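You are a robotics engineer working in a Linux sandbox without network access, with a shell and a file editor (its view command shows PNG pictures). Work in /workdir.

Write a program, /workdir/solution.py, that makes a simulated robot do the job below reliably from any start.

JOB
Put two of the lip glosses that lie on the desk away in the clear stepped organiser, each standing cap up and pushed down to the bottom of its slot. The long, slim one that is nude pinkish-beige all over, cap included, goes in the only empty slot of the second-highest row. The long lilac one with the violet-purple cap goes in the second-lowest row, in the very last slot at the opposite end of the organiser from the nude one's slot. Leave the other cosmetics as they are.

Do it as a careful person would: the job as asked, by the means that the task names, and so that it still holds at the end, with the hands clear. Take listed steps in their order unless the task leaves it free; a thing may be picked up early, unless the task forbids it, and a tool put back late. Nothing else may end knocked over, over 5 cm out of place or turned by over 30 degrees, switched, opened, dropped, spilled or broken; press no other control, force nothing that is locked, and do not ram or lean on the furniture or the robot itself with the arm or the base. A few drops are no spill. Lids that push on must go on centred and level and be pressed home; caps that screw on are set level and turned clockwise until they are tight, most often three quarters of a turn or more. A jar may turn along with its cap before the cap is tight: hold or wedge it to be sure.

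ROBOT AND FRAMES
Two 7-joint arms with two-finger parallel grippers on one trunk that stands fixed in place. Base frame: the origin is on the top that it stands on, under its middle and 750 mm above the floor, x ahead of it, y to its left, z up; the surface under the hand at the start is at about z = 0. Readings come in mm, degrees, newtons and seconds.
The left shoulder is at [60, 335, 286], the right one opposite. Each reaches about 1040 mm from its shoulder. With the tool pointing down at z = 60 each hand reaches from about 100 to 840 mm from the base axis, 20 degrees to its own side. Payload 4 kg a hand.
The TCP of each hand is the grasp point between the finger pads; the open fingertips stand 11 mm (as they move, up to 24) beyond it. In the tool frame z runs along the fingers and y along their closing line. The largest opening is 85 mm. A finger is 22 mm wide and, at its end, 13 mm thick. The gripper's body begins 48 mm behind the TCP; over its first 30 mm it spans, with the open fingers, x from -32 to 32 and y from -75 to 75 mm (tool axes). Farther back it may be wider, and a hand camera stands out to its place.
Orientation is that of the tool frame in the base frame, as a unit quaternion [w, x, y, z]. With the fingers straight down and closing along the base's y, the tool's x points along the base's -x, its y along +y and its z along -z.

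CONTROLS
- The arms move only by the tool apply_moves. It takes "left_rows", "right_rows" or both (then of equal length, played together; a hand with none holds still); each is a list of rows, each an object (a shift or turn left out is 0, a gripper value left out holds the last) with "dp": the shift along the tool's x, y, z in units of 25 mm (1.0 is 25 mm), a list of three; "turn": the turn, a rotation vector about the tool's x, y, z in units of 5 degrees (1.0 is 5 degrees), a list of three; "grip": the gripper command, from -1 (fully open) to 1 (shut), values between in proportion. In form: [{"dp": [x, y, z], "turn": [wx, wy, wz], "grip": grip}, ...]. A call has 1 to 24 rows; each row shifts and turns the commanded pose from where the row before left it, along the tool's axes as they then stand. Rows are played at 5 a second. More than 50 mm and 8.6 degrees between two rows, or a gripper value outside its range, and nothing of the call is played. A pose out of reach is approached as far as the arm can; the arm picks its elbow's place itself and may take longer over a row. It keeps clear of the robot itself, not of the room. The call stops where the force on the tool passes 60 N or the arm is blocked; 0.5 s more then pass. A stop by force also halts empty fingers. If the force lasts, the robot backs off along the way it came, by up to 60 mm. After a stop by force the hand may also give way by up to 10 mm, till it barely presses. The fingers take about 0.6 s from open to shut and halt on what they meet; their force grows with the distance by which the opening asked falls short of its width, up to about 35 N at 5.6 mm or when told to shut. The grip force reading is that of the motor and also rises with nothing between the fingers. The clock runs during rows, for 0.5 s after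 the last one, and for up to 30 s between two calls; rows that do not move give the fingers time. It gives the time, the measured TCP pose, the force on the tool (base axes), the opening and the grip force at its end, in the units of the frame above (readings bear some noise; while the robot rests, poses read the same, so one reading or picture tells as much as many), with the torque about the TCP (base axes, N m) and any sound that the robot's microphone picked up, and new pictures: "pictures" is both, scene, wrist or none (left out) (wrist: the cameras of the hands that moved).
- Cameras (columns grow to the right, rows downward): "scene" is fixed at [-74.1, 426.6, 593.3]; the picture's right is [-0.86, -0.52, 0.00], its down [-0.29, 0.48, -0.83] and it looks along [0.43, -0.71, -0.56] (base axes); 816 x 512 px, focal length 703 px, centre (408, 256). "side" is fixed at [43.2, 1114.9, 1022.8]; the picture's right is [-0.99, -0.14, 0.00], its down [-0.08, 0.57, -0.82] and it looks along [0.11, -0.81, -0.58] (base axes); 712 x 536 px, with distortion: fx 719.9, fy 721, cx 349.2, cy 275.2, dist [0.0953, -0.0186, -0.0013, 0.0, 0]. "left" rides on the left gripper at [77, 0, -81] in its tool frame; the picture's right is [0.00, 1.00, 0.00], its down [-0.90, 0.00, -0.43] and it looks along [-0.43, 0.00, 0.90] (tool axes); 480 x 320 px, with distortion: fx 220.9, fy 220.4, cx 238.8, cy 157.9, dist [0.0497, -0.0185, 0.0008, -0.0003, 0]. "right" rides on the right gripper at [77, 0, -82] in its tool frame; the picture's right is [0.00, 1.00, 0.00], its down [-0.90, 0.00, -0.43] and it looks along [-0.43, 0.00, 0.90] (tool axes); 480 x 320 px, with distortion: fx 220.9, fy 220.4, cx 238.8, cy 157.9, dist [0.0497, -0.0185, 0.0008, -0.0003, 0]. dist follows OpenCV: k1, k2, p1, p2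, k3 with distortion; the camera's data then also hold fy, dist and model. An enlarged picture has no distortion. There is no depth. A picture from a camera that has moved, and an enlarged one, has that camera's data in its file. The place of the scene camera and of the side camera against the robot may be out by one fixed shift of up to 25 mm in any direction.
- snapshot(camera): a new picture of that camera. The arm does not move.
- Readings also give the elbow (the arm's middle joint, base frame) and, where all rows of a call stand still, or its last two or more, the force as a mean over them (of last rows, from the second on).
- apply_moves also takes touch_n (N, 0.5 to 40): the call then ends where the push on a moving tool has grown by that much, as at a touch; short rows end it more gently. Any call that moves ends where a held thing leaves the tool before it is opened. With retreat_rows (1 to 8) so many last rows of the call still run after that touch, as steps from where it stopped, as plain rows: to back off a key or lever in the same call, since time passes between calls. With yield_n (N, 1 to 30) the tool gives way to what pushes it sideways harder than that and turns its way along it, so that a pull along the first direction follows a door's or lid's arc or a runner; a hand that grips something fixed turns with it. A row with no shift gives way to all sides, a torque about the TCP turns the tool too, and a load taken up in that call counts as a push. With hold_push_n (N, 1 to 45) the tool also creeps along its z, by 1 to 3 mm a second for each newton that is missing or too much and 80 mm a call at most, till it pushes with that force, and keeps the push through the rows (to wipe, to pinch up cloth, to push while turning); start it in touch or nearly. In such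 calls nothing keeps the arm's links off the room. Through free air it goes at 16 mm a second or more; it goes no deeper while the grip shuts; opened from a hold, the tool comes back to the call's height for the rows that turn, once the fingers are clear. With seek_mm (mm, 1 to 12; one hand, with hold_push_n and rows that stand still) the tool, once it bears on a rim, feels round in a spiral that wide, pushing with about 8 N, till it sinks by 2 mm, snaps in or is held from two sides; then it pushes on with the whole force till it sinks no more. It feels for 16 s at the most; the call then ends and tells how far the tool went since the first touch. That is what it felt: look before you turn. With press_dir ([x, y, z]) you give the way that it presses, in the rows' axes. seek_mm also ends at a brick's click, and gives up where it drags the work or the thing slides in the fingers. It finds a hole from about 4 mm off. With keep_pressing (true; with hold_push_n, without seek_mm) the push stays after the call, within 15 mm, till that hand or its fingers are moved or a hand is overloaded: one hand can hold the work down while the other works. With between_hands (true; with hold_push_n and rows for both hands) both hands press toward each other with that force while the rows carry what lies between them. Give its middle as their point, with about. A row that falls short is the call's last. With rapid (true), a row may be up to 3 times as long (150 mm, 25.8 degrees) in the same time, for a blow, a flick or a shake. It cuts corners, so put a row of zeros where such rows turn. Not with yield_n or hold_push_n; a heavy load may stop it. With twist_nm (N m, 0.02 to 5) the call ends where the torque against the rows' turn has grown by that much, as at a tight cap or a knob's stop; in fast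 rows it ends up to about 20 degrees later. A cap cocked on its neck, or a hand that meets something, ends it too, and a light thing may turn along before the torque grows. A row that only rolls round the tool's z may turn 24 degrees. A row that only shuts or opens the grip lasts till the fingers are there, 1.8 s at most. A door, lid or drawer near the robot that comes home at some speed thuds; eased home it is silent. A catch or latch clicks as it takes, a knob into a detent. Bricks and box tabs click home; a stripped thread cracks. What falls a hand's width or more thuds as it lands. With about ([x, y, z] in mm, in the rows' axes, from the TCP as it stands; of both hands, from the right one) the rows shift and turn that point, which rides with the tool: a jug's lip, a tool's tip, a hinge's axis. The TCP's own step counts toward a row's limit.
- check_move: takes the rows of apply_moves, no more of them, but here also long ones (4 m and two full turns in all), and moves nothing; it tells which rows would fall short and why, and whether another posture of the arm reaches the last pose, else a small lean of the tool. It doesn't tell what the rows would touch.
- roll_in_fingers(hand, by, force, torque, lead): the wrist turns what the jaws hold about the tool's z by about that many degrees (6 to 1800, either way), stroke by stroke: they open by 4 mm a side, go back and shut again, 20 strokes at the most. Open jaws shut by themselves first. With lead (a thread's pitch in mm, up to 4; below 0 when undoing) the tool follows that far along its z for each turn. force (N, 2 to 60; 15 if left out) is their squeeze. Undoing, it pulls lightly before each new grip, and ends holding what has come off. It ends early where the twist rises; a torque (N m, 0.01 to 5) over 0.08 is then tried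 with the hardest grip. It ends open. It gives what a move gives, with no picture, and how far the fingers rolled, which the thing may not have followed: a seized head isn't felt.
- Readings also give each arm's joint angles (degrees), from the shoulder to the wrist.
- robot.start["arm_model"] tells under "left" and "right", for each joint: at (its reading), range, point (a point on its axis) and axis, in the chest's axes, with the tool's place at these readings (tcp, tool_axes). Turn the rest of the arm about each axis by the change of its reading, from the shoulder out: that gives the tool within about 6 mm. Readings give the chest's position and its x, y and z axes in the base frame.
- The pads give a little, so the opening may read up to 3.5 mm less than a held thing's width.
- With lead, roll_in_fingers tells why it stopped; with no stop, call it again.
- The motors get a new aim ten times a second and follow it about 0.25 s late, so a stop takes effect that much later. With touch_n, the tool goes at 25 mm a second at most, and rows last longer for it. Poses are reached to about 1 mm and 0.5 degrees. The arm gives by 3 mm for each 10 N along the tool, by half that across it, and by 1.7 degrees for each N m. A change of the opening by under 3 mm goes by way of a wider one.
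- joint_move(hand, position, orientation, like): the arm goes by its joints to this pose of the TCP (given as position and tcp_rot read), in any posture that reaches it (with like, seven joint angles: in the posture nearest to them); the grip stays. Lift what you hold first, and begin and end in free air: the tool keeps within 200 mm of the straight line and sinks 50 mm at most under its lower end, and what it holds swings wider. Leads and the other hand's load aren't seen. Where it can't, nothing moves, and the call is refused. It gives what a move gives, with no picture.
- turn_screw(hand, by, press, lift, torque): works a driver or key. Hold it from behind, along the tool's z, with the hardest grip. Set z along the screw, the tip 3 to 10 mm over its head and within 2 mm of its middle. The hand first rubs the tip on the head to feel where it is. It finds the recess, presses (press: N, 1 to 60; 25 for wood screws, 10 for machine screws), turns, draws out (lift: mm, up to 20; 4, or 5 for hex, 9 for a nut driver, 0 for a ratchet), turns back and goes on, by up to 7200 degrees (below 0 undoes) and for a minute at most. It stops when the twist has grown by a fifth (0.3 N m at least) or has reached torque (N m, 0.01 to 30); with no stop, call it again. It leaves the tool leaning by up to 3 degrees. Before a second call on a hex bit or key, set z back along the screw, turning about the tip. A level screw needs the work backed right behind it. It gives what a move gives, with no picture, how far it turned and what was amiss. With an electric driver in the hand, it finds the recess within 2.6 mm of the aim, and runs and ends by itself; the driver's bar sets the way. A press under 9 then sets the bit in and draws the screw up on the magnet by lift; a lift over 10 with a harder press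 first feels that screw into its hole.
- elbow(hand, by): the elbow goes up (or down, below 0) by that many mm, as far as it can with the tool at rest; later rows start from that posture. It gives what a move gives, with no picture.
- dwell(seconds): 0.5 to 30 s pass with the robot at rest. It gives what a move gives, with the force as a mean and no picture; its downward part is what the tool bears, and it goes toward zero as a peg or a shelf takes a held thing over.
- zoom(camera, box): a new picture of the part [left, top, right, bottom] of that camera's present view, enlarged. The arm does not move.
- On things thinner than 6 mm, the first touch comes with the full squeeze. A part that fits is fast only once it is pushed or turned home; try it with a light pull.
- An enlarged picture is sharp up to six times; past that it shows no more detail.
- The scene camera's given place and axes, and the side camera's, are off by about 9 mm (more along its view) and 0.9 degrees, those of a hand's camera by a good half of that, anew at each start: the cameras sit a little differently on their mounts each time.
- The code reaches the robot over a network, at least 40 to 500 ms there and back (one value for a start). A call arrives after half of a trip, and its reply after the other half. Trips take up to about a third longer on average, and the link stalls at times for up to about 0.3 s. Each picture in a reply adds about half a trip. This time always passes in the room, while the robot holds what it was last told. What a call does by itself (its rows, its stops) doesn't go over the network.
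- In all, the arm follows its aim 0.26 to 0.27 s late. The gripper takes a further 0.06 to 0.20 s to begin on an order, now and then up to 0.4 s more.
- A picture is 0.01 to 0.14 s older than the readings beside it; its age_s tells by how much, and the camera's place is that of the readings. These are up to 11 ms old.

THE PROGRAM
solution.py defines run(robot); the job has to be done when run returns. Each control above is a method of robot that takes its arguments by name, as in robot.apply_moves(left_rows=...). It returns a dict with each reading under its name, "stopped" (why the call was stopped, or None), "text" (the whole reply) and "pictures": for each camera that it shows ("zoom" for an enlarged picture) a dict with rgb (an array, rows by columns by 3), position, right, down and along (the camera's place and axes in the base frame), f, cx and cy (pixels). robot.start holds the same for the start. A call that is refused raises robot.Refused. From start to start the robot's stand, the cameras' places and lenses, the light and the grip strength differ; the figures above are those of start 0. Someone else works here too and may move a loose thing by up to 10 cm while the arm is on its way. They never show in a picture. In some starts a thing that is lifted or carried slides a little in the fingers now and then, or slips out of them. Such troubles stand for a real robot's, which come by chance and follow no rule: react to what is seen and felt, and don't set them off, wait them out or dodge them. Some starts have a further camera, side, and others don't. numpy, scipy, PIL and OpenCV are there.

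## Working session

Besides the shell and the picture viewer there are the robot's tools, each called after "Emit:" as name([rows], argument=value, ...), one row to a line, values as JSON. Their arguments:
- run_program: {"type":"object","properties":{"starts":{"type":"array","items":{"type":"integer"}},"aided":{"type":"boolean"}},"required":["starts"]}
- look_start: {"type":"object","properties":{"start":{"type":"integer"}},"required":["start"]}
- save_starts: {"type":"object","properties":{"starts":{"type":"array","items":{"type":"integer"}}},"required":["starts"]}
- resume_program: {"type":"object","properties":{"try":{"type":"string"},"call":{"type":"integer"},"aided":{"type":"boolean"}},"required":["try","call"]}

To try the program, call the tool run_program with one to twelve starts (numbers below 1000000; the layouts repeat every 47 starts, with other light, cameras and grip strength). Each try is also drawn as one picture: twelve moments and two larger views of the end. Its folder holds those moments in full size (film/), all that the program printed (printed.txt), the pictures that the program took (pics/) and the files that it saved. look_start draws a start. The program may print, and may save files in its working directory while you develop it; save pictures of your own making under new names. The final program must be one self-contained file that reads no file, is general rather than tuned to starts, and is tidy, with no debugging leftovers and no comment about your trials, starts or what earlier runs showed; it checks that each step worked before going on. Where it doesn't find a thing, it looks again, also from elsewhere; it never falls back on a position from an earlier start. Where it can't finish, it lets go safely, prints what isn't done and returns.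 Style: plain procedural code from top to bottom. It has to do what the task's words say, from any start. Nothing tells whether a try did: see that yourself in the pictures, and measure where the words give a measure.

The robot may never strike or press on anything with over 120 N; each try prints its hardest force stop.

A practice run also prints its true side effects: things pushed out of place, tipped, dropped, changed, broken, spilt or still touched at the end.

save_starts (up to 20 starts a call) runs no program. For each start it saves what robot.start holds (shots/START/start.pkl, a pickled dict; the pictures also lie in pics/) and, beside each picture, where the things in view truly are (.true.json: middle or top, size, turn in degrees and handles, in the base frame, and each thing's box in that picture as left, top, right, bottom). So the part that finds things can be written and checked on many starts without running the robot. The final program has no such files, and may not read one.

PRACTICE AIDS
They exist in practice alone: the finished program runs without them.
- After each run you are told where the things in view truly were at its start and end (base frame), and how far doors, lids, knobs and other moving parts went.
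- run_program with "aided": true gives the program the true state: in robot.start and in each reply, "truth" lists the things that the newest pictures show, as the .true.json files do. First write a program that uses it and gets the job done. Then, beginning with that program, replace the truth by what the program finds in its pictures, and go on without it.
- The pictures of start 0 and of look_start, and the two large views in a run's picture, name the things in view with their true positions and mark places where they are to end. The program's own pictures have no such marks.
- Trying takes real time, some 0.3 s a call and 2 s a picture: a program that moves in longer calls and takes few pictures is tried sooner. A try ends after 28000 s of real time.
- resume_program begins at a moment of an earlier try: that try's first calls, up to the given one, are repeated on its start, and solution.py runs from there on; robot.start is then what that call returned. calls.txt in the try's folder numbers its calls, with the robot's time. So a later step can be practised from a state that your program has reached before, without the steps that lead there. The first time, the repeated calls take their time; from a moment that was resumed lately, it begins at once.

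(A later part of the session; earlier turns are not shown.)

View /workdir/pics/m1.png

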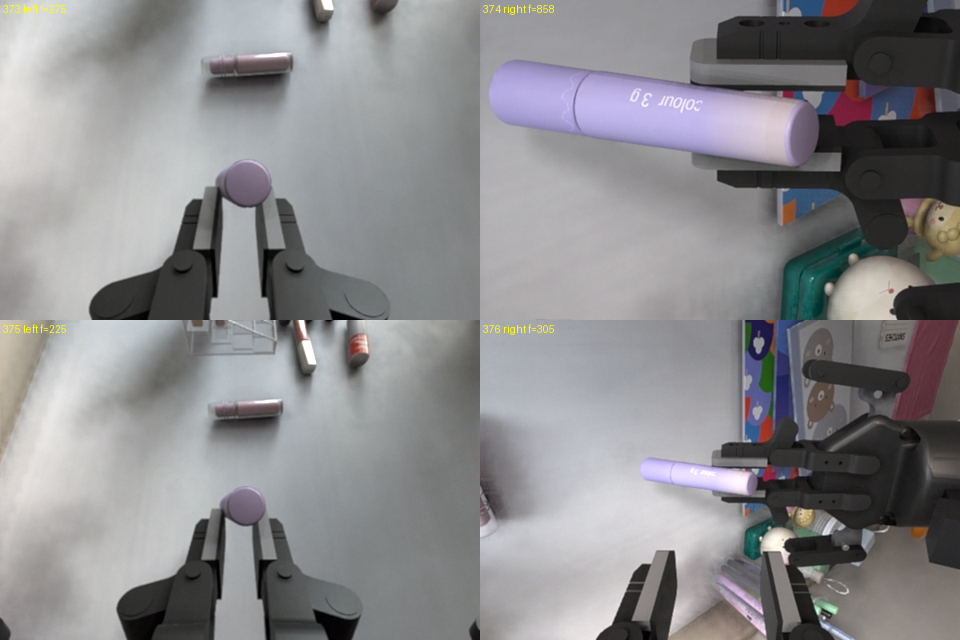

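View /workdir/pics/m.png

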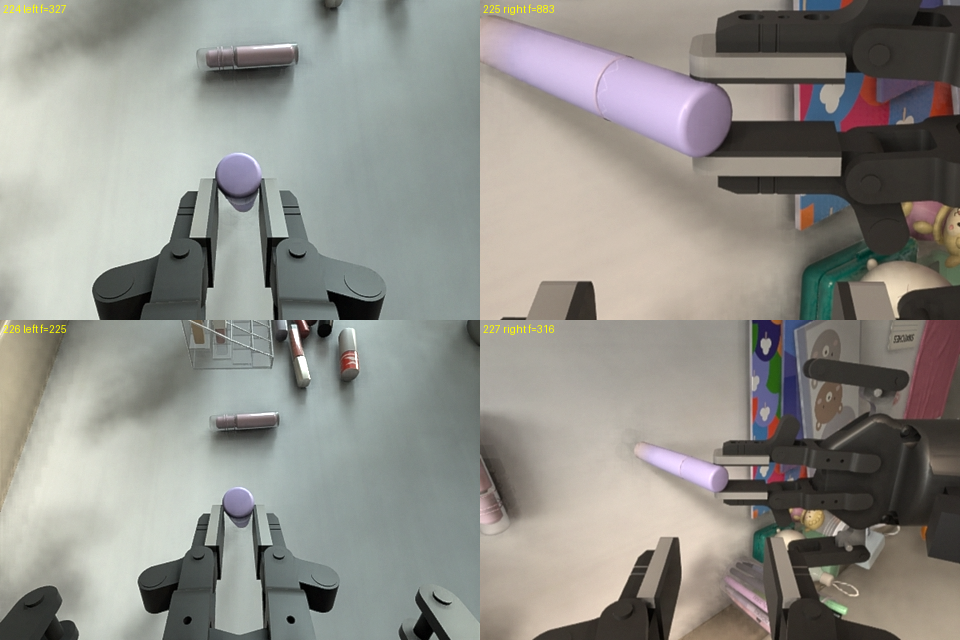

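Emit:
run_program(starts=[48,44,54,55,56,57,58,59,60,61,62,63], aided=true)

```text
start 48: the program ran to its end; ended at 479 s after 210 calls; force stops 0; side effects: none; picture: runs/019_start48/film.png
truly, at the start (base frame, mm): slim nude lip gloss middle [364.0, 126.0, 7.0], turned -83.0 degrees; third row sixth slot top [402.0, -29.0, 16.0], turned -89.0 degrees; lilac lip gloss middle [266.0, 95.0, 8.0], turned -6.0 degrees; second row first slot top [375.0, 100.0, 8.0], turned -89.0 degrees; brick-red lip gloss wand middle [428.0, -30.0, 95.0], turned -90.0 degrees; dove-topped lip gloss wand middle [428.0, -4.0, 93.0], turned -90.0 degrees; pink rosette lip gloss wand middle [427.0, 26.0, 102.0], turned -90.0 degrees; pink pearl lip gloss wand middle [402.0, -5.0, 77.0], turned -90.0 degrees; brick-red lip gloss middle [428.0, -30.0, 71.0], turned -90.0 degrees; black-capped terracotta lip gloss wand middle [402.0, 19.0, 78.0], turned -90.0 degrees; dark teal lip gloss wand middle [427.0, 53.0, 103.0], turned -90.0 degrees; dove-topped lip gloss middle [428.0, -3.0, 65.0], turned -90.0 degrees; lilac highlighter pen cap middle [570.0, 415.0, 123.0], turned -58.0 degrees; grey-capped pen cap middle [557.0, 426.0, 119.0], turned -59.0 degrees; black-capped rosewood lip gloss wand middle [401.0, 45.0, 78.0], turned -90.0 degrees; pale pink basket left handle middle [569.0, -190.0, 79.0], turned to -0.0 degrees (shut 0.0, open 104.0)
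truly, at the end (base frame, mm): slim nude lip gloss middle [401.0, -27.0, 58.0], turned -179.0 degrees; third row sixth slot top [402.0, -29.0, 16.0], turned -89.0 degrees; lilac lip gloss middle [374.0, 99.0, 44.0], turned 80.0 degrees; second row first slot top [375.0, 100.0, 8.0], turned -89.0 degrees; sweet tub lid middle [451.0, -430.0, 109.0], turned -128.0 degrees; green-capped pen cap middle [552.0, 442.0, 123.0], turned -59.0 degrees; grey-capped pen cap middle [557.0, 426.0, 119.0], turned -59.0 degrees; lilac highlighter pen cap middle [570.0, 415.0, 123.0], turned -58.0 degrees; mint pen cap middle [566.0, 471.0, 130.0], turned -59.0 degrees; red sweet tub middle [451.0, -430.0, 56.0], turned -128.0 degrees; cream jar lid middle [298.0, -423.0, 50.0], turned -115.0 degrees; short black pen cap middle [582.0, 475.0, 123.0], turned -58.0 degrees; black gel pen cap middle [615.0, 430.0, 138.0], turned -59.0 degrees; powder compact lid middle [400.0, -366.0, 25.0], turned to 0.1 degrees (shut 0.0, open 100.0); black sunglasses middle [548.0, -281.0, 94.0], turned -98.0 degrees; pale green bead box middle [572.0, -427.0, 79.0], turned -92.0 degrees
truly, parts that move: pale pink basket left handle turns from 0 (shut) to 104 (open) degrees: -0 at the start, -0 to -0 on the way, -0 at the end; powder compact lid turns from 0 (shut) to 100 (open) degrees: 0.1 at the start, 0.1 to 0.1 on the way, 0.1 at the end; grey-blue basket right handle turns from 0 (shut) to 104 (open) degrees: -0 at the start, -0 to -0 on the way, -0 at the end
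The nude gloss stands in its slot.
Setback with the lilac gloss: it slipped out of the fingers
Setback with the lilac gloss: it slipped out of the fingers
The lilac gloss stands in its slot.

start 44: the program ran to its end; ended at 462 s after 242 calls; force stops 0; side effects: none; picture: runs/019_start44/film.png
truly, at the start (base frame, mm): slim nude lip gloss middle [364.0, 76.0, 7.0], turned -83.0 degrees; third row sixth slot top [402.0, -79.0, 16.0], turned -89.0 degrees; lilac lip gloss middle [266.0, 45.0, 8.0], turned -6.0 degrees; second row first slot top [375.0, 50.0, 8.0], turned -89.0 degrees; brick-red lip gloss wand middle [428.0, -80.0, 95.0], turned -90.0 degrees; lilac highlighter pen cap middle [570.0, 365.0, 123.0], turned -58.0 degrees; pink rosette lip gloss wand middle [427.0, -24.0, 102.0], turned -90.0 degrees; grey-capped pen cap middle [557.0, 376.0, 119.0], turned -59.0 degrees; dove-topped lip gloss wand middle [428.0, -54.0, 93.0], turned -90.0 degrees; beige square lip gloss wand middle [427.0, 50.0, 103.0], turned -90.0 degrees; green-capped pen cap middle [552.0, 392.0, 123.0], turned -59.0 degrees; dark teal lip gloss wand middle [427.0, 3.0, 103.0], turned -90.0 degrees; pink pearl lip gloss wand middle [402.0, -55.0, 77.0], turned -90.0 degrees; black gel pen cap middle [615.0, 380.0, 138.0], turned -59.0 degrees; black-capped terracotta lip gloss wand middle [402.0, -31.0, 78.0], turned -90.0 degrees; plum lip gloss wand middle [427.0, 28.0, 103.0], turned -90.0 degrees
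truly, at the end (base frame, mm): slim nude lip gloss middle [402.0, -79.0, 58.0], turned -175.0 degrees; third row sixth slot top [402.0, -79.0, 16.0], turned -89.0 degrees; lilac lip gloss middle [377.0, 49.0, 44.0], turned 158.0 degrees; second row first slot top [375.0, 50.0, 8.0], turned -89.0 degrees; sweet tub lid middle [451.0, -480.0, 109.0], turned -128.0 degrees; green-capped pen cap middle [552.0, 392.0, 123.0], turned -59.0 degrees; mint pen cap middle [566.0, 421.0, 130.0], turned -59.0 degrees; grey-capped pen cap middle [557.0, 376.0, 119.0], turned -59.0 degrees; grey-blue click pen button middle [598.0, 426.0, 168.0], slid to -0.0 (shut 0.0, open 5.0); lilac highlighter pen cap middle [570.0, 365.0, 123.0], turned -58.0 degrees; short black pen cap middle [581.0, 425.0, 123.0], turned -58.0 degrees; white and lime pen button middle [614.0, 413.0, 166.0], slid to -0.0 (shut 0.0, open 5.0); black sunglasses middle [548.0, -331.0, 94.0], turned -98.0 degrees; red sweet tub middle [451.0, -480.0, 56.0], turned -128.0 degrees; cream jar lid middle [298.0, -473.0, 50.0], turned -115.0 degrees; powder compact lid middle [400.0, -416.0, 25.0], turned to 0.1 degrees (shut 0.0, open 100.0)
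truly, parts that move: white and lime pen button slides from 0 (shut) to 5 (open) mm: -0 at the start, -0 to -0 on the way, -0 at the end; grey-blue click pen button slides from 0 (shut) to 5 (open) mm: -0 at the start, -0 to -0 on the way, -0 at the end; powder compact lid turns from 0 (shut) to 100 (open) degrees: 0.1 at the start, 0.1 to 0.1 on the way, 0.1 at the end
Setback with the nude gloss: it slipped out of the fingers
Setback with the nude gloss: it slipped out of the fingers
Setback with the nude gloss: it slipped out of the fingers
The nude gloss stands in its slot.
The lilac gloss stands in its slot.

start 54: the program ran to its end; ended at 377 s after 178 calls; force stops 0; side effects: none; picture: runs/019_start54/film.png
truly, at the start (base frame, mm): slim nude lip gloss middle [364.0, 126.0, 7.0], turned -83.0 degrees; third row sixth slot top [402.0, -29.0, 16.0], turned -89.0 degrees; lilac lip gloss middle [266.0, 95.0, 8.0], turned -6.0 degrees; second row first slot top [375.0, 100.0, 8.0], turned -89.0 degrees; grey-blue click pen button middle [598.0, 476.0, 168.0], slid to -0.0 (shut 0.0, open 5.0); brick-red lip gloss wand middle [428.0, -30.0, 95.0], turned -90.0 degrees; lilac highlighter pen cap middle [570.0, 415.0, 123.0], turned -58.0 degrees; white and lime pen button middle [614.0, 463.0, 166.0], slid to -0.0 (shut 0.0, open 5.0); green-capped pen cap middle [552.0, 442.0, 123.0], turned -59.0 degrees; grey-capped pen cap middle [557.0, 426.0, 119.0], turned -59.0 degrees; gold pen cap middle [618.0, 446.0, 148.0], turned -59.0 degrees; black gel pen cap middle [615.0, 430.0, 138.0], turned -59.0 degrees; mint pen cap middle [566.0, 471.0, 130.0], turned -59.0 degrees; pink rosette lip gloss wand middle [427.0, 26.0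, 102.0], turned -90.0 degrees; dove-topped lip gloss wand middle [428.0, -4.0, 93.0], turned -90.0 degrees; dark teal lip gloss wand middle [427.0, 53.0, 103.0], turned -90.0 degrees
truly, at the end (base frame, mm): slim nude lip gloss middle [403.0, -29.0, 58.0], turned -179.0 degrees; third row sixth slot top [402.0, -29.0, 16.0], turned -89.0 degrees; lilac lip gloss middle [375.0, 100.0, 44.0], turned 140.0 degrees; second row first slot top [375.0, 100.0, 8.0], turned -89.0 degrees; sweet tub lid middle [451.0, -430.0, 109.0], turned -128.0 degrees; green-capped pen cap middle [552.0, 442.0, 123.0], turned -59.0 degrees; grey-capped pen cap middle [557.0, 426.0, 119.0], turned -59.0 degrees; lilac highlighter pen cap middle [570.0, 415.0, 123.0], turned -58.0 degrees; mint pen cap middle [566.0, 471.0, 130.0], turned -59.0 degrees; grey-blue click pen button middle [598.0, 476.0, 168.0], slid to -0.0 (shut 0.0, open 5.0); red sweet tub middle [451.0, -430.0, 56.0], turned -128.0 degrees; cream jar lid middle [298.0, -423.0, 50.0], turned -115.0 degrees; white and lime pen button middle [614.0, 463.0, 166.0], slid to -0.0 (shut 0.0, open 5.0); short black pen cap middle [582.0, 475.0, 123.0], turned -58.0 degrees; gold pen cap middle [618.0, 446.0, 148.0], turned -59.0 degrees; powder compact lid middle [400.0, -366.0, 25.0], turned to 0.1 degrees (shut 0.0, open 100.0)
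truly, parts that move: grey-blue click pen button slides from 0 (shut) to 5 (open) mm: -0 at the start, -0 to -0 on the way, -0 at the end; white and lime pen button slides from 0 (shut) to 5 (open) mm: -0 at the start, -0 to -0 on the way, -0 at the end; powder compact lid turns from 0 (shut) to 100 (open) degrees: 0.1 at the start, 0.1 to 0.1 on the way, 0.1 at the end; grey-blue basket right handle turns from 0 (shut) to 104 (open) degrees: -0 at the start, -0 to -0 on the way, -0 at the end
The nude gloss stands in its slot.
The lilac gloss stands in its slot.

start 55: the program ran to its end; ended at 496 s after 241 calls; force stops 0; side effects: none; picture: runs/019_start55/film.png
truly, at the start (base frame, mm): slim nude lip gloss middle [364.0, 76.0, 7.0], turned -83.0 degrees; third row sixth slot top [402.0, -79.0, 16.0], turned -89.0 degrees; lilac lip gloss middle [266.0, 45.0, 8.0], turned -6.0 degrees; second row first slot top [375.0, 50.0, 8.0], turned -89.0 degrees; grey-blue glasses sleeve middle [593.0, -295.0, 122.0], turned -90.0 degrees; beige square lip gloss wand middle [427.0, 50.0, 103.0], turned -90.0 degrees; pale pink basket left handle middle [569.0, -240.0, 79.0], turned to -0.0 degrees (shut 0.0, open 104.0); black sunglasses middle [548.0, -331.0, 94.0], turned -98.0 degrees; brick-red lip gloss wand middle [428.0, -80.0, 95.0], turned -90.0 degrees; small wire sunglasses middle [528.0, -281.0, 65.0], turned -90.0 degrees; plum lip gloss wand middle [427.0, 28.0, 103.0], turned -90.0 degrees; square dusty pink lip gloss wand middle [401.0, 49.0, 79.0], turned -90.0 degrees; dark teal lip gloss wand middle [427.0, 3.0, 103.0], turned -90.0 degrees; dove-topped lip gloss wand middle [428.0, -54.0, 93.0], turned -90.0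 degrees; pale pink basket right handle middle [569.0, -351.0, 79.0], turned to -0.0 degrees (shut 0.0, open 104.0); pink rosette lip gloss wand middle [427.0, -24.0, 102.0], turned -90.0 degrees
truly, at the end (base frame, mm): slim nude lip gloss middle [401.0, -78.0, 58.0], turned -178.0 degrees; third row sixth slot top [402.0, -79.0, 16.0], turned -89.0 degrees; lilac lip gloss middle [375.0, 49.0, 44.0], turned -147.0 degrees; second row first slot top [375.0, 50.0, 8.0], turned -89.0 degrees; sweet tub lid middle [451.0, -480.0, 109.0], turned -128.0 degrees; green-capped pen cap middle [552.0, 392.0, 123.0], turned -59.0 degrees; mint pen cap middle [566.0, 421.0, 130.0], turned -59.0 degrees; grey-capped pen cap middle [557.0, 376.0, 119.0], turned -59.0 degrees; grey-blue click pen button middle [598.0, 426.0, 168.0], slid to -0.0 (shut 0.0, open 5.0); lilac highlighter pen cap middle [570.0, 365.0, 123.0], turned -58.0 degrees; short black pen cap middle [581.0, 425.0, 123.0], turned -58.0 degrees; white and lime pen button middle [614.0, 413.0, 166.0], slid to -0.0 (shut 0.0, open 5.0); black sunglasses middle [548.0, -331.0, 94.0], turned -98.0 degrees; gold pen cap middle [618.0, 396.0, 148.0], turned -59.0 degrees; red sweet tub middle [451.0, -480.0, 56.0], turned -128.0 degrees; cream jar lid middle [298.0, -473.0, 50.0], turned -115.0 degrees
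truly, parts that move: pale pink basket left handle turns from 0 (shut) to 104 (open) degrees: -0 at the start, -0 to -0 on the way, -0 at the end; pale pink basket right handle turns from 0 (shut) to 104 (open) degrees: -0 at the start, -0 to -0 on the way, -0 at the end; powder compact lid turns from 0 (shut) to 100 (open) degrees: 0.1 at the start, 0.1 to 0.1 on the way, 0.1 at the end; grey-blue basket left handle turns from 0 (shut) to 104 (open) degrees: -0 at the start, -0 to -0 on the way, -0 at the end; grey-blue click pen button slides from 0 (shut) to 5 (open) mm: -0 at the start, -0 to -0 on the way, -0 at the end; white and lime pen button slides from 0 (shut) to 5 (open) mm: -0 at the start, -0 to -0 on the way, -0 at the end
The nude gloss stands in its slot.
Setback with the lilac gloss: it has shifted too far in the fingers
Setback with the lilac gloss: it slipped out of the fingers
The lilac gloss stands in its slot.

start 56: the program ran to its end; ended at 512 s after 225 calls; force stops 0; side effects: none; picture: runs/019_start56/film.png
truly, at the start (base frame, mm): slim nude lip gloss middle [364.0, 26.0, 7.0], turned -83.0 degrees; third row sixth slot top [402.0, -129.0, 16.0], turned -89.0 degrees; lilac lip gloss middle [266.0, -5.0, 8.0], turned -6.0 degrees; second row first slot top [375.0, 0.0, 8.0], turned -89.0 degrees; brick-red lip gloss wand middle [428.0, -130.0, 95.0], turned -90.0 degrees; pink rosette lip gloss wand middle [427.0, -74.0, 102.0], turned -90.0 degrees; dove-topped lip gloss wand middle [428.0, -104.0, 93.0], turned -90.0 degrees; lilac highlighter pen cap middle [570.0, 315.0, 123.0], turned -58.0 degrees; pink pearl lip gloss wand middle [402.0, -105.0, 77.0], turned -90.0 degrees; dark teal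 lip gloss wand middle [427.0, -47.0, 103.0], turned -90.0 degrees; black-capped terracotta lip gloss wand middle [402.0, -81.0, 78.0], turned -90.0 degrees; grey-capped pen cap middle [557.0, 326.0, 119.0], turned -59.0 degrees; green-capped pen cap middle [552.0, 342.0, 123.0], turned -59.0 degrees; plum lip gloss wand middle [427.0, -22.0, 103.0], turned -90.0 degrees; brick-red lip gloss middle [428.0, -130.0, 71.0], turned -90.0 degrees; black-capped rosewood lip gloss wand middle [401.0, -55.0, 78.0], turned -90.0 degrees
truly, at the end (base frame, mm): slim nude lip gloss middle [402.0, -129.0, 58.0], turned -178.0 degrees; third row sixth slot top [402.0, -129.0, 16.0], turned -89.0 degrees; lilac lip gloss middle [376.0, 1.0, 44.0], turned 91.0 degrees; second row first slot top [375.0, 0.0, 8.0], turned -89.0 degrees; sweet tub lid middle [451.0, -530.0, 109.0], turned -128.0 degrees; mint pen cap middle [566.0, 371.0, 130.0], turned -59.0 degrees; green-capped pen cap middle [552.0, 342.0, 123.0], turned -59.0 degrees; grey-capped pen cap middle [557.0, 326.0, 119.0], turned -59.0 degrees; black sunglasses middle [548.0, -381.0, 94.0], turned -98.0 degrees; short black pen cap middle [581.0, 375.0, 123.0], turned -58.0 degrees; white and lime pen button middle [614.0, 363.0, 166.0], slid to -0.0 (shut 0.0, open 5.0); lilac highlighter pen cap middle [570.0, 315.0, 123.0], turned -58.0 degrees; gold pen cap middle [618.0, 346.0, 148.0], turned -59.0 degrees; grey-blue glasses sleeve middle [593.0, -345.0, 122.0], turned -90.0 degrees; small wire sunglasses middle [528.0, -331.0, 65.0], turned -90.0 degrees; black gel pen cap middle [615.0, 330.0, 138.0], turned -59.0 degrees
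truly, parts that move: white and lime pen button slides from 0 (shut) to 5 (open) mm: -0 at the start, -0 to -0 on the way, -0 at the end; powder compact lid turns from 0 (shut) to 100 (open) degrees: 0.1 at the start, 0.1 to 0.1 on the way, 0.1 at the end; pale pink basket right handle turns from 0 (shut) to 104 (open) degrees: -0 at the start, -0 to -0 on the way, -0 at the end
The nude gloss stands in its slot.
Setback with the lilac gloss: it slipped out of the fingers
Setback with the lilac gloss: it slipped out of the fingers
The lilac gloss stands in its slot.

start 57: the program ran to its end; ended at 663 s after 323 calls; force stops 0; side effects: none; picture: runs/019_start57/film.png
truly, at the start (base frame, mm): slim nude lip gloss middle [364.0, 126.0, 7.0], turned -83.0 degrees; third row sixth slot top [402.0, -29.0, 16.0], turned -89.0 degrees; lilac lip gloss middle [266.0, 95.0, 8.0], turned -6.0 degrees; second row first slot top [375.0, 100.0, 8.0], turned -89.0 degrees; brick-red lip gloss wand middle [428.0, -30.0, 95.0], turned -90.0 degrees; pink rosette lip gloss wand middle [427.0, 26.0, 102.0], turned -90.0 degrees; dove-topped lip gloss wand middle [428.0, -4.0, 93.0], turned -90.0 degrees; pink pearl lip gloss wand middle [402.0, -5.0, 77.0], turned -90.0 degrees; dark teal lip gloss wand middle [427.0, 53.0, 103.0], turned -90.0 degrees; black-capped terracotta lip gloss wand middle [402.0, 19.0, 78.0], turned -90.0 degrees; brick-red lip gloss middle [428.0, -30.0, 71.0], turned -90.0 degrees; plum lip gloss wand middle [427.0, 78.0, 103.0], turned -90.0 degrees; black-capped rosewood lip gloss wand middle [401.0, 45.0, 78.0], turned -90.0 degrees; dove-topped lip gloss middle [428.0, -3.0, 65.0], turned -90.0 degrees; pink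 rosette lip gloss middle [429.0, 26.0, 75.0], turned -90.0 degrees; pale pink basket left handle middle [569.0, -190.0, 79.0], turned to -0.0 degrees (shut 0.0, open 104.0)
truly, at the end (base frame, mm): slim nude lip gloss middle [402.0, -28.0, 58.0], turned -179.0 degrees; third row sixth slot top [402.0, -29.0, 16.0], turned -89.0 degrees; lilac lip gloss middle [375.0, 99.0, 44.0], turned 158.0 degrees; second row first slot top [375.0, 100.0, 8.0], turned -89.0 degrees; sweet tub lid middle [451.0, -429.0, 109.0], turned -128.0 degrees; green-capped pen cap middle [552.0, 442.0, 123.0], turned -59.0 degrees; grey-capped pen cap middle [556.0, 426.0, 119.0], turned -59.0 degrees; lilac highlighter pen cap middle [570.0, 415.0, 123.0], turned -58.0 degrees; mint pen cap middle [566.0, 471.0, 130.0], turned -59.0 degrees; grey-blue click pen button middle [598.0, 477.0, 168.0], slid to -0.0 (shut 0.0, open 5.0); red sweet tub middle [451.0, -429.0, 56.0], turned -128.0 degrees; cream jar lid middle [298.0, -423.0, 50.0], turned -115.0 degrees; white and lime pen button middle [614.0, 463.0, 166.0], slid to -0.0 (shut 0.0, open 5.0); short black pen cap middle [581.0, 475.0, 123.0], turned -58.0 degrees; gold pen cap middle [618.0, 446.0, 148.0], turned -59.0 degrees; powder compact lid middle [400.0, -366.0, 25.0], turned to 0.1 degrees (shut 0.0, open 100.0)
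truly, parts that move: pale pink basket left handle turns from 0 (shut) to 104 (open) degrees: -0 at the start, -0 to -0 on the way, -0 at the end; powder compact lid turns from 0 (shut) to 100 (open) degrees: 0.1 at the start, 0.1 to 0.1 on the way, 0.1 at the end; white and lime pen button slides from 0 (shut) to 5 (open) mm: -0 at the start, -0 to -0 on the way, -0 at the end; grey-blue click pen button slides from 0 (shut) to 5 (open) mm: -0 at the start, -0 to -0 on the way, -0 at the end; grey-blue basket right handle turns from 0 (shut) to 104 (open) degrees: -0 at the start, -0 to -0 on the way, -0 at the end; grey-blue basket left handle turns from 0 (shut) to 104 (open) degrees: -0 at the start, -0 to -0 on the way, -0 at the end
Setback with the nude gloss: it slipped out of the fingers
Setback with the nude gloss: it slipped out of the fingers
Setback with the nude gloss: it slipped out of the fingers
Setback with the nude gloss: it slipped out of the fingers
The nude gloss stands in its slot.
The lilac gloss stands in its slot.

start 58: the program ran to its end; ended at 682 s after 297 calls; force stops 0; side effects: none; picture: runs/019_start58/film.png
truly, at the start (base frame, mm): slim nude lip gloss middle [364.0, 76.0, 7.0], turned -83.0 degrees; third row sixth slot top [402.0, -79.0, 16.0], turned -89.0 degrees; lilac lip gloss middle [266.0, 45.0, 8.0], turned -6.0 degrees; second row first slot top [375.0, 50.0, 8.0], turned -89.0 degrees; brick-red lip gloss wand middle [428.0, -80.0, 95.0], turned -90.0 degrees; pink rosette lip gloss wand middle [427.0, -24.0, 102.0], turned -90.0 degrees; dove-topped lip gloss wand middle [428.0, -54.0, 93.0], turned -90.0 degrees; dark teal lip gloss wand middle [427.0, 3.0, 103.0], turned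 -90.0 degrees; pink pearl lip gloss wand middle [402.0, -55.0, 77.0], turned -90.0 degrees; black-capped terracotta lip gloss wand middle [402.0, -31.0, 78.0], turned -90.0 degrees; brick-red lip gloss middle [428.0, -80.0, 71.0], turned -90.0 degrees; plum lip gloss wand middle [427.0, 28.0, 103.0], turned -90.0 degrees; black-capped rosewood lip gloss wand middle [401.0, -5.0, 78.0], turned -90.0 degrees; dove-topped lip gloss middle [428.0, -53.0, 65.0], turned -90.0 degrees; pink rosette lip gloss middle [429.0, -24.0, 75.0], turned -90.0 degrees; beige square lip gloss wand middle [427.0, 50.0, 103.0], turned -90.0 degrees
truly, at the end (base frame, mm): slim nude lip gloss middle [403.0, -80.0, 58.0], turned -177.0 degrees; third row sixth slot top [402.0, -79.0, 16.0], turned -89.0 degrees; lilac lip gloss middle [376.0, 51.0, 44.0], turned 137.0 degrees; second row first slot top [375.0, 50.0, 8.0], turned -89.0 degrees; sweet tub lid middle [451.0, -479.0, 109.0], turned -128.0 degrees; green-capped pen cap middle [552.0, 392.0, 123.0], turned -59.0 degrees; mint pen cap middle [566.0, 421.0, 130.0], turned -59.0 degrees; grey-capped pen cap middle [556.0, 376.0, 119.0], turned -59.0 degrees; grey-blue click pen button middle [598.0, 427.0, 168.0], slid to -0.0 (shut 0.0, open 5.0); lilac highlighter pen cap middle [570.0, 365.0, 123.0], turned -58.0 degrees; short black pen cap middle [581.0, 425.0, 123.0], turned -58.0 degrees; white and lime pen button middle [614.0, 413.0, 166.0], slid to -0.0 (shut 0.0, open 5.0); black sunglasses middle [548.0, -331.0, 94.0], turned -98.0 degrees; cream jar lid middle [298.0, -473.0, 50.0], turned -115.0 degrees; red sweet tub middle [451.0, -479.0, 56.0], turned -128.0 degrees; black gel pen cap middle [615.0, 380.0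, 138.0], turned -59.0 degrees
truly, parts that move: powder compact lid turns from 0 (shut) to 100 (open) degrees: 0.1 at the start, 0.1 to 0.1 on the way, 0.1 at the end; grey-blue basket left handle turns from 0 (shut) to 104 (open) degrees: -0 at the start, -0 to -0 on the way, -0 at the end; powder compact catch slides from 0 (shut) to 2 (open) mm: -0 at the start, -0 to -0 on the way, -0 at the end; grey-blue click pen button slides from 0 (shut) to 5 (open) mm: -0 at the start, -0 to -0 on the way, -0 at the end; white and lime pen button slides from 0 (shut) to 5 (open) mm: -0 at the start, -0 to -0 on the way, -0 at the end
Setback with the nude gloss: it slipped out of the fingers
Setback with the nude gloss: it slipped out of the fingers
The nude gloss stands in its slot.
Setback with the lilac gloss: it slipped out of the fingers
Setback with the lilac gloss: a finger came down on something
Setback with the lilac gloss: it slipped out of the fingers
The lilac gloss stands in its slot.

start 59: the program ran to its end; ended at 363 s after 174 calls; force stops 0; side effects: none; picture: runs/019_start59/film.png
truly, at the start (base frame, mm): slim nude lip gloss middle [364.0, 26.0, 7.0], turned -83.0 degrees; third row sixth slot top [402.0, -129.0, 16.0], turned -89.0 degrees; lilac lip gloss middle [266.0, -5.0, 8.0], turned -6.0 degrees; second row first slot top [375.0, 0.0, 8.0], turned -89.0 degrees; lilac highlighter pen cap middle [570.0, 315.0, 123.0], turned -58.0 degrees; grey-capped pen cap middle [557.0, 326.0, 119.0], turned -59.0 degrees; grey-blue glasses sleeve middle [593.0, -345.0, 122.0], turned -90.0 degrees; brick-red lip gloss wand middle [428.0, -130.0, 95.0], turned -90.0 degrees; green-capped pen cap middle [552.0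, 342.0, 123.0], turned -59.0 degrees; beige square lip gloss wand middle [427.0, 0.0, 103.0], turned -90.0 degrees; black gel pen cap middle [615.0, 330.0, 138.0], turned -59.0 degrees; pale pink basket left handle middle [569.0, -290.0, 79.0], turned to -0.0 degrees (shut 0.0, open 104.0); black sunglasses middle [548.0, -381.0, 94.0], turned -98.0 degrees; small wire sunglasses middle [528.0, -331.0, 65.0], turned -90.0 degrees; pink spotted pen middle [601.0, 318.0, 92.0], turned -59.0 degrees; gold pen cap middle [618.0, 346.0, 148.0], turned -59.0 degrees
truly, at the end (base frame, mm): slim nude lip gloss middle [402.0, -129.0, 58.0], turned -179.0 degrees; third row sixth slot top [402.0, -129.0, 16.0], turned -89.0 degrees; lilac lip gloss middle [375.0, 0.0, 44.0], turned 158.0 degrees; second row first slot top [375.0, 0.0, 8.0], turned -89.0 degrees; sweet tub lid middle [451.0, -530.0, 109.0], turned -128.0 degrees; mint pen cap middle [566.0, 371.0, 130.0], turned -59.0 degrees; green-capped pen cap middle [552.0, 342.0, 123.0], turned -59.0 degrees; grey-capped pen cap middle [557.0, 326.0, 119.0], turned -59.0 degrees; black sunglasses middle [548.0, -381.0, 94.0], turned -98.0 degrees; short black pen cap middle [581.0, 375.0, 123.0], turned -58.0 degrees; lilac highlighter pen cap middle [570.0, 315.0, 123.0], turned -58.0 degrees; white and lime pen button middle [614.0, 363.0, 166.0], slid to -0.0 (shut 0.0, open 5.0); grey-blue glasses sleeve middle [593.0, -345.0, 122.0], turned -90.0 degrees; gold pen cap middle [618.0, 346.0, 148.0], turned -59.0 degrees; small wire sunglasses middle [528.0, -331.0, 65.0], turned -90.0 degrees; black gel pen cap middle [615.0, 330.0, 138.0], turned -59.0 degrees
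truly, parts that move: pale pink basket left handle turns from 0 (shut) to 104 (open) degrees: -0 at the start, -0 to -0 on the way, -0 at the end; white and lime pen button slides from 0 (shut) to 5 (open) mm: -0 at the start, -0 to -0 on the way, -0 at the end; powder compact lid turns from 0 (shut) to 100 (open) degrees: 0.1 at the start, 0.1 to 0.1 on the way, 0.1 at the end
The nude gloss stands in its slot.
The lilac gloss stands in its slot.

start 60: the program ran to its end; ended at 488 s after 236 calls; force stops 0; side effects: none; picture: runs/019_start60/film.png
truly, at the start (base frame, mm): slim nude lip gloss middle [364.0, 126.0, 7.0], turned -83.0 degrees; third row sixth slot top [402.0, -29.0, 16.0], turned -89.0 degrees; lilac lip gloss middle [266.0, 95.0, 8.0], turned -6.0 degrees; second row first slot top [375.0, 100.0, 8.0], turned -89.0 degrees; grey-blue click pen button middle [598.0, 477.0, 168.0], slid to -0.0 (shut 0.0, open 5.0); green-capped pen cap middle [552.0, 442.0, 123.0], turned -59.0 degrees; grey-capped pen cap middle [556.0, 426.0, 119.0], turned -59.0 degrees; white and lime pen button middle [614.0, 463.0, 166.0], slid to -0.0 (shut 0.0, open 5.0); lilac highlighter pen cap middle [570.0, 415.0, 123.0], turned -58.0 degrees; mint pen cap middle [566.0, 471.0, 130.0], turned -59.0 degrees; gold pen cap middle [618.0, 446.0, 148.0], turned -59.0 degrees; brick-red lip gloss wand middle [428.0, -30.0, 95.0], turned -90.0 degrees; black gel pen cap middle [615.0, 430.0, 138.0], turned -59.0 degrees; pink rosette lip gloss wand middle [427.0, 26.0, 102.0], turned -90.0 degrees; short black pen cap middle [581.0, 475.0, 123.0], turned -58.0 degrees; dark teal lip gloss wand middle [427.0, 53.0, 103.0], turned -90.0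 degrees
truly, at the end (base frame, mm): slim nude lip gloss middle [402.0, -29.0, 58.0], turned -179.0 degrees; third row sixth slot top [402.0, -29.0, 16.0], turned -89.0 degrees; lilac lip gloss middle [375.0, 100.0, 44.0], turned 140.0 degrees; second row first slot top [375.0, 100.0, 8.0], turned -89.0 degrees; sweet tub lid middle [451.0, -429.0, 109.0], turned -128.0 degrees; green-capped pen cap middle [552.0, 442.0, 123.0], turned -59.0 degrees; grey-capped pen cap middle [556.0, 426.0, 119.0], turned -59.0 degrees; lilac highlighter pen cap middle [570.0, 415.0, 123.0], turned -58.0 degrees; mint pen cap middle [566.0, 471.0, 130.0], turned -59.0 degrees; grey-blue click pen button middle [598.0, 477.0, 168.0], slid to -0.0 (shut 0.0, open 5.0); red sweet tub middle [451.0, -429.0, 56.0], turned -128.0 degrees; cream jar lid middle [298.0, -423.0, 50.0], turned -115.0 degrees; white and lime pen button middle [614.0, 463.0, 166.0], slid to -0.0 (shut 0.0, open 5.0); short black pen cap middle [581.0, 475.0, 123.0], turned -58.0 degrees; powder compact lid middle [400.0, -366.0, 25.0], turned to 0.1 degrees (shut 0.0, open 100.0); gold pen cap middle [618.0, 446.0, 148.0], turned -59.0 degrees
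truly, parts that move: grey-blue click pen button slides from 0 (shut) to 5 (open) mm: -0 at the start, -0 to -0 on the way, -0 at the end; white and lime pen button slides from 0 (shut) to 5 (open) mm: -0 at the start, -0 to -0 on the way, -0 at the end; powder compact lid turns from 0 (shut) to 100 (open) degrees: 0.1 at the start, 0.1 to 0.1 on the way, 0.1 at the end
The nude gloss stands in its slot.
Setback with the lilac gloss: it slipped out of the fingers
Setback with the lilac gloss: it slipped out of the fingers
The lilac gloss stands in its slot.

start 61: the program ran to its end; ended at 388 s after 191 calls; force stops 0; side effects: none; picture: runs/019_start61/film.png
truly, at the start (base frame, mm): slim nude lip gloss middle [364.0, 76.0, 7.0], turned -83.0 degrees; third row sixth slot top [402.0, -79.0, 16.0], turned -89.0 degrees; lilac lip gloss middle [266.0, 45.0, 8.0], turned -6.0 degrees; second row first slot top [375.0, 50.0, 8.0], turned -89.0 degrees; brick-red lip gloss wand middle [428.0, -80.0, 95.0], turned -90.0 degrees; lilac highlighter pen cap middle [570.0, 365.0, 123.0], turned -58.0 degrees; pink rosette lip gloss wand middle [427.0, -24.0, 102.0], turned -90.0 degrees; grey-capped pen cap middle [556.0, 376.0, 119.0], turned -59.0 degrees; green-capped pen cap middle [552.0, 392.0, 123.0], turned -59.0 degrees; dark teal lip gloss wand middle [427.0, 3.0, 103.0], turned -90.0 degrees; dove-topped lip gloss wand middle [428.0, -54.0, 93.0], turned -90.0 degrees; black gel pen cap middle [615.0, 380.0, 138.0], turned -59.0 degrees; pink pearl lip gloss wand middle [402.0, -55.0, 77.0], turned -90.0 degrees; plum lip gloss wand middle [427.0, 28.0, 103.0], turned -90.0 degrees; gold pen cap middle [618.0, 396.0, 148.0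], turned -59.0 degrees; grey-blue click pen button middle [598.0, 427.0, 168.0], slid to -0.0 (shut 0.0, open 5.0)
truly, at the end (base frame, mm): slim nude lip gloss middle [404.0, -79.0, 58.0], turned -179.0 degrees; third row sixth slot top [402.0, -79.0, 16.0], turned -89.0 degrees; lilac lip gloss middle [375.0, 50.0, 44.0], turned 132.0 degrees; second row first slot top [375.0, 50.0, 8.0], turned -89.0 degrees; sweet tub lid middle [451.0, -479.0, 109.0], turned -128.0 degrees; green-capped pen cap middle [552.0, 392.0, 123.0], turned -59.0 degrees; mint pen cap middle [566.0, 421.0, 130.0], turned -59.0 degrees; grey-capped pen cap middle [556.0, 376.0, 119.0], turned -59.0 degrees; grey-blue click pen button middle [598.0, 427.0, 168.0], slid to -0.0 (shut 0.0, open 5.0); lilac highlighter pen cap middle [570.0, 365.0, 123.0], turned -58.0 degrees; short black pen cap middle [581.0, 425.0, 123.0], turned -58.0 degrees; black sunglasses middle [548.0, -331.0, 94.0], turned -98.0 degrees; gold pen cap middle [618.0, 396.0, 148.0], turned -59.0 degrees; red sweet tub middle [451.0, -479.0, 56.0], turned -128.0 degrees; cream jar lid middle [298.0, -473.0, 50.0], turned -115.0 degrees; black gel pen cap middle [615.0, 380.0, 138.0], turned -59.0 degrees
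truly, parts that move: grey-blue click pen button slides from 0 (shut) to 5 (open) mm: -0 at the start, -0 to -0 on the way, -0 at the end; powder compact lid turns from 0 (shut) to 100 (open) degrees: 0.1 at the start, 0.1 to 0.1 on the way, 0.1 at the end
The nude gloss stands in its slot.
The lilac gloss stands in its slot.

start 62: the program ran to its end; ended at 331 s after 173 calls; force stops 0; side effects: none; picture: runs/019_start62/film.png
truly, at the start (base frame, mm): slim nude lip gloss middle [364.0, 26.0, 7.0], turned -83.0 degrees; third row sixth slot top [402.0, -129.0, 16.0], turned -89.0 degrees; lilac lip gloss middle [266.0, -5.0, 8.0], turned -6.0 degrees; second row first slot top [375.0, 0.0, 8.0], turned -89.0 degrees; beige square lip gloss wand middle [427.0, 0.0, 103.0], turned -90.0 degrees; grey-blue glasses sleeve middle [593.0, -345.0, 122.0], turned -90.0 degrees; plum lip gloss wand middle [427.0, -22.0, 103.0], turned -90.0 degrees; brick-red lip gloss wand middle [428.0, -130.0, 95.0], turned -90.0 degrees; pale pink basket left handle middle [569.0, -290.0, 79.0], turned to -0.0 degrees (shut 0.0, open 104.0); black sunglasses middle [548.0, -381.0, 94.0], turned -98.0 degrees; small wire sunglasses middle [528.0, -331.0, 65.0], turned -90.0 degrees; square dusty pink lip gloss wand middle [401.0, -1.0, 79.0], turned -90.0 degrees; dark teal lip gloss wand middle [427.0, -47.0, 103.0], turned -90.0 degrees; square mauve-pink lip gloss wand middle [401.0, -27.0, 78.0], turned -90.0 degrees; dove-topped lip gloss wand middle [428.0, -104.0, 93.0], turned -90.0 degrees; pink rosette lip gloss wand middle [427.0, -74.0, 102.0], turned -90.0 degrees
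truly, at the end (base frame, mm): slim nude lip gloss middle [401.0, -129.0, 58.0], turned -177.0 degrees; third row sixth slot top [402.0, -129.0, 16.0], turned -89.0 degrees; lilac lip gloss middle [374.0, 0.0, 44.0], turned 158.0 degrees; second row first slot top [375.0, 0.0, 8.0], turned -89.0 degrees; sweet tub lid middle [451.0, -530.0, 109.0], turned -128.0 degrees; green-capped pen cap middle [552.0, 342.0, 123.0], turned -59.0 degrees; mint pen cap middle [566.0, 371.0, 130.0], turned -59.0 degrees; grey-blue click pen button middle [598.0, 376.0, 168.0], slid to -0.0 (shut 0.0, open 5.0); grey-capped pen cap middle [557.0, 326.0, 119.0], turned -59.0 degrees; black sunglasses middle [548.0, -381.0, 94.0], turned -98.0 degrees; short black pen cap middle [581.0, 375.0, 123.0], turned -58.0 degrees; lilac highlighter pen cap middle [570.0, 315.0, 123.0], turned -58.0 degrees; white and lime pen button middle [614.0, 363.0, 166.0], slid to -0.0 (shut 0.0, open 5.0); gold pen cap middle [618.0, 346.0, 148.0], turned -59.0 degrees; grey-blue glasses sleeve middle [593.0, -345.0, 122.0], turned -90.0 degrees; small wire sunglasses middle [528.0, -331.0, 65.0], turned -90.0 degrees
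truly, parts that move: pale pink basket left handle turns from 0 (shut) to 104 (open) degrees: -0 at the start, -0 to -0 on the way, -0 at the end; grey-blue click pen button slides from 0 (shut) to 5 (open) mm: -0 at the start, -0 to -0 on the way, -0 at the end; white and lime pen button slides from 0 (shut) to 5 (open) mm: -0 at the start, -0 to -0 on the way, -0 at the end
The nude gloss stands in its slot.
The lilac gloss stands in its slot.

start 63: the program ran to its end; ended at 466 s after 231 calls; force stops 0; side effects: none; picture: runs/019_start63/film.png
truly, at the start (base frame, mm): slim nude lip gloss middle [364.0, 126.0, 7.0], turned -83.0 degrees; third row sixth slot top [402.0, -29.0, 16.0], turned -89.0 degrees; lilac lip gloss middle [266.0, 95.0, 8.0], turned -6.0 degrees; second row first slot top [375.0, 100.0, 8.0], turned -89.0 degrees; grey-blue click pen button middle [598.0, 476.0, 168.0], slid to -0.0 (shut 0.0, open 5.0); white and lime pen button middle [614.0, 463.0, 166.0], slid to -0.0 (shut 0.0, open 5.0); brick-red lip gloss wand middle [428.0, -30.0, 95.0], turned -90.0 degrees; gold pen cap middle [618.0, 446.0, 148.0], turned -59.0 degrees; lilac highlighter pen cap middle [570.0, 415.0, 123.0], turned -58.0 degrees; green-capped pen cap middle [552.0, 442.0, 123.0], turned -59.0 degrees; grey-capped pen cap middle [557.0, 426.0, 119.0], turned -59.0 degrees; black gel pen cap middle [615.0, 430.0, 138.0], turned -59.0 degrees; mint pen cap middle [566.0, 471.0, 130.0], turned -59.0 degrees; pink rosette lip gloss wand middle [427.0, 26.0, 102.0], turned -90.0 degrees; short black pen cap middle [582.0, 475.0, 123.0], turned -58.0 degrees; dove-topped lip gloss wand middle [428.0, -4.0, 93.0], turned -90.0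 degrees
truly, at the end (base frame, mm): slim nude lip gloss middle [402.0, -30.0, 58.0], turned 179.0 degrees; third row sixth slot top [402.0, -29.0, 16.0], turned -89.0 degrees; lilac lip gloss middle [376.0, 98.0, 44.0], turned -113.0 degrees; second row first slot top [375.0, 100.0, 8.0], turned -89.0 degrees; sweet tub lid middle [451.0, -430.0, 109.0], turned -128.0 degrees; green-capped pen cap middle [552.0, 442.0, 123.0], turned -59.0 degrees; grey-capped pen cap middle [557.0, 426.0, 119.0], turned -59.0 degrees; lilac highlighter pen cap middle [570.0, 415.0, 123.0], turned -58.0 degrees; mint pen cap middle [566.0, 471.0, 130.0], turned -59.0 degrees; grey-blue click pen button middle [598.0, 476.0, 168.0], slid to -0.0 (shut 0.0, open 5.0); red sweet tub middle [451.0, -430.0, 56.0], turned -128.0 degrees; cream jar lid middle [298.0, -423.0, 50.0], turned -115.0 degrees; white and lime pen button middle [614.0, 463.0, 166.0], slid to -0.0 (shut 0.0, open 5.0); short black pen cap middle [582.0, 475.0, 123.0], turned -58.0 degrees; powder compact lid middle [400.0, -366.0, 25.0], turned to 0.1 degrees (shut 0.0, open 100.0); gold pen cap middle [618.0, 446.0, 148.0], turned -59.0 degrees
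truly, parts that move: grey-blue click pen button slides from 0 (shut) to 5 (open) mm: -0 at the start, -0 to -0 on the way, -0 at the end; white and lime pen button slides from 0 (shut) to 5 (open) mm: -0 at the start, -0 to -0 on the way, -0 at the end; powder compact lid turns from 0 (shut) to 100 (open) degrees: 0.1 at the start, 0.1 to 0.1 on the way, 0.1 at the end
The nude gloss stands in its slot.
Setback with the lilac gloss: a finger came down on something
Setback with the lilac gloss: it slipped out of the fingers
The lilac gloss stands in its slot.
```

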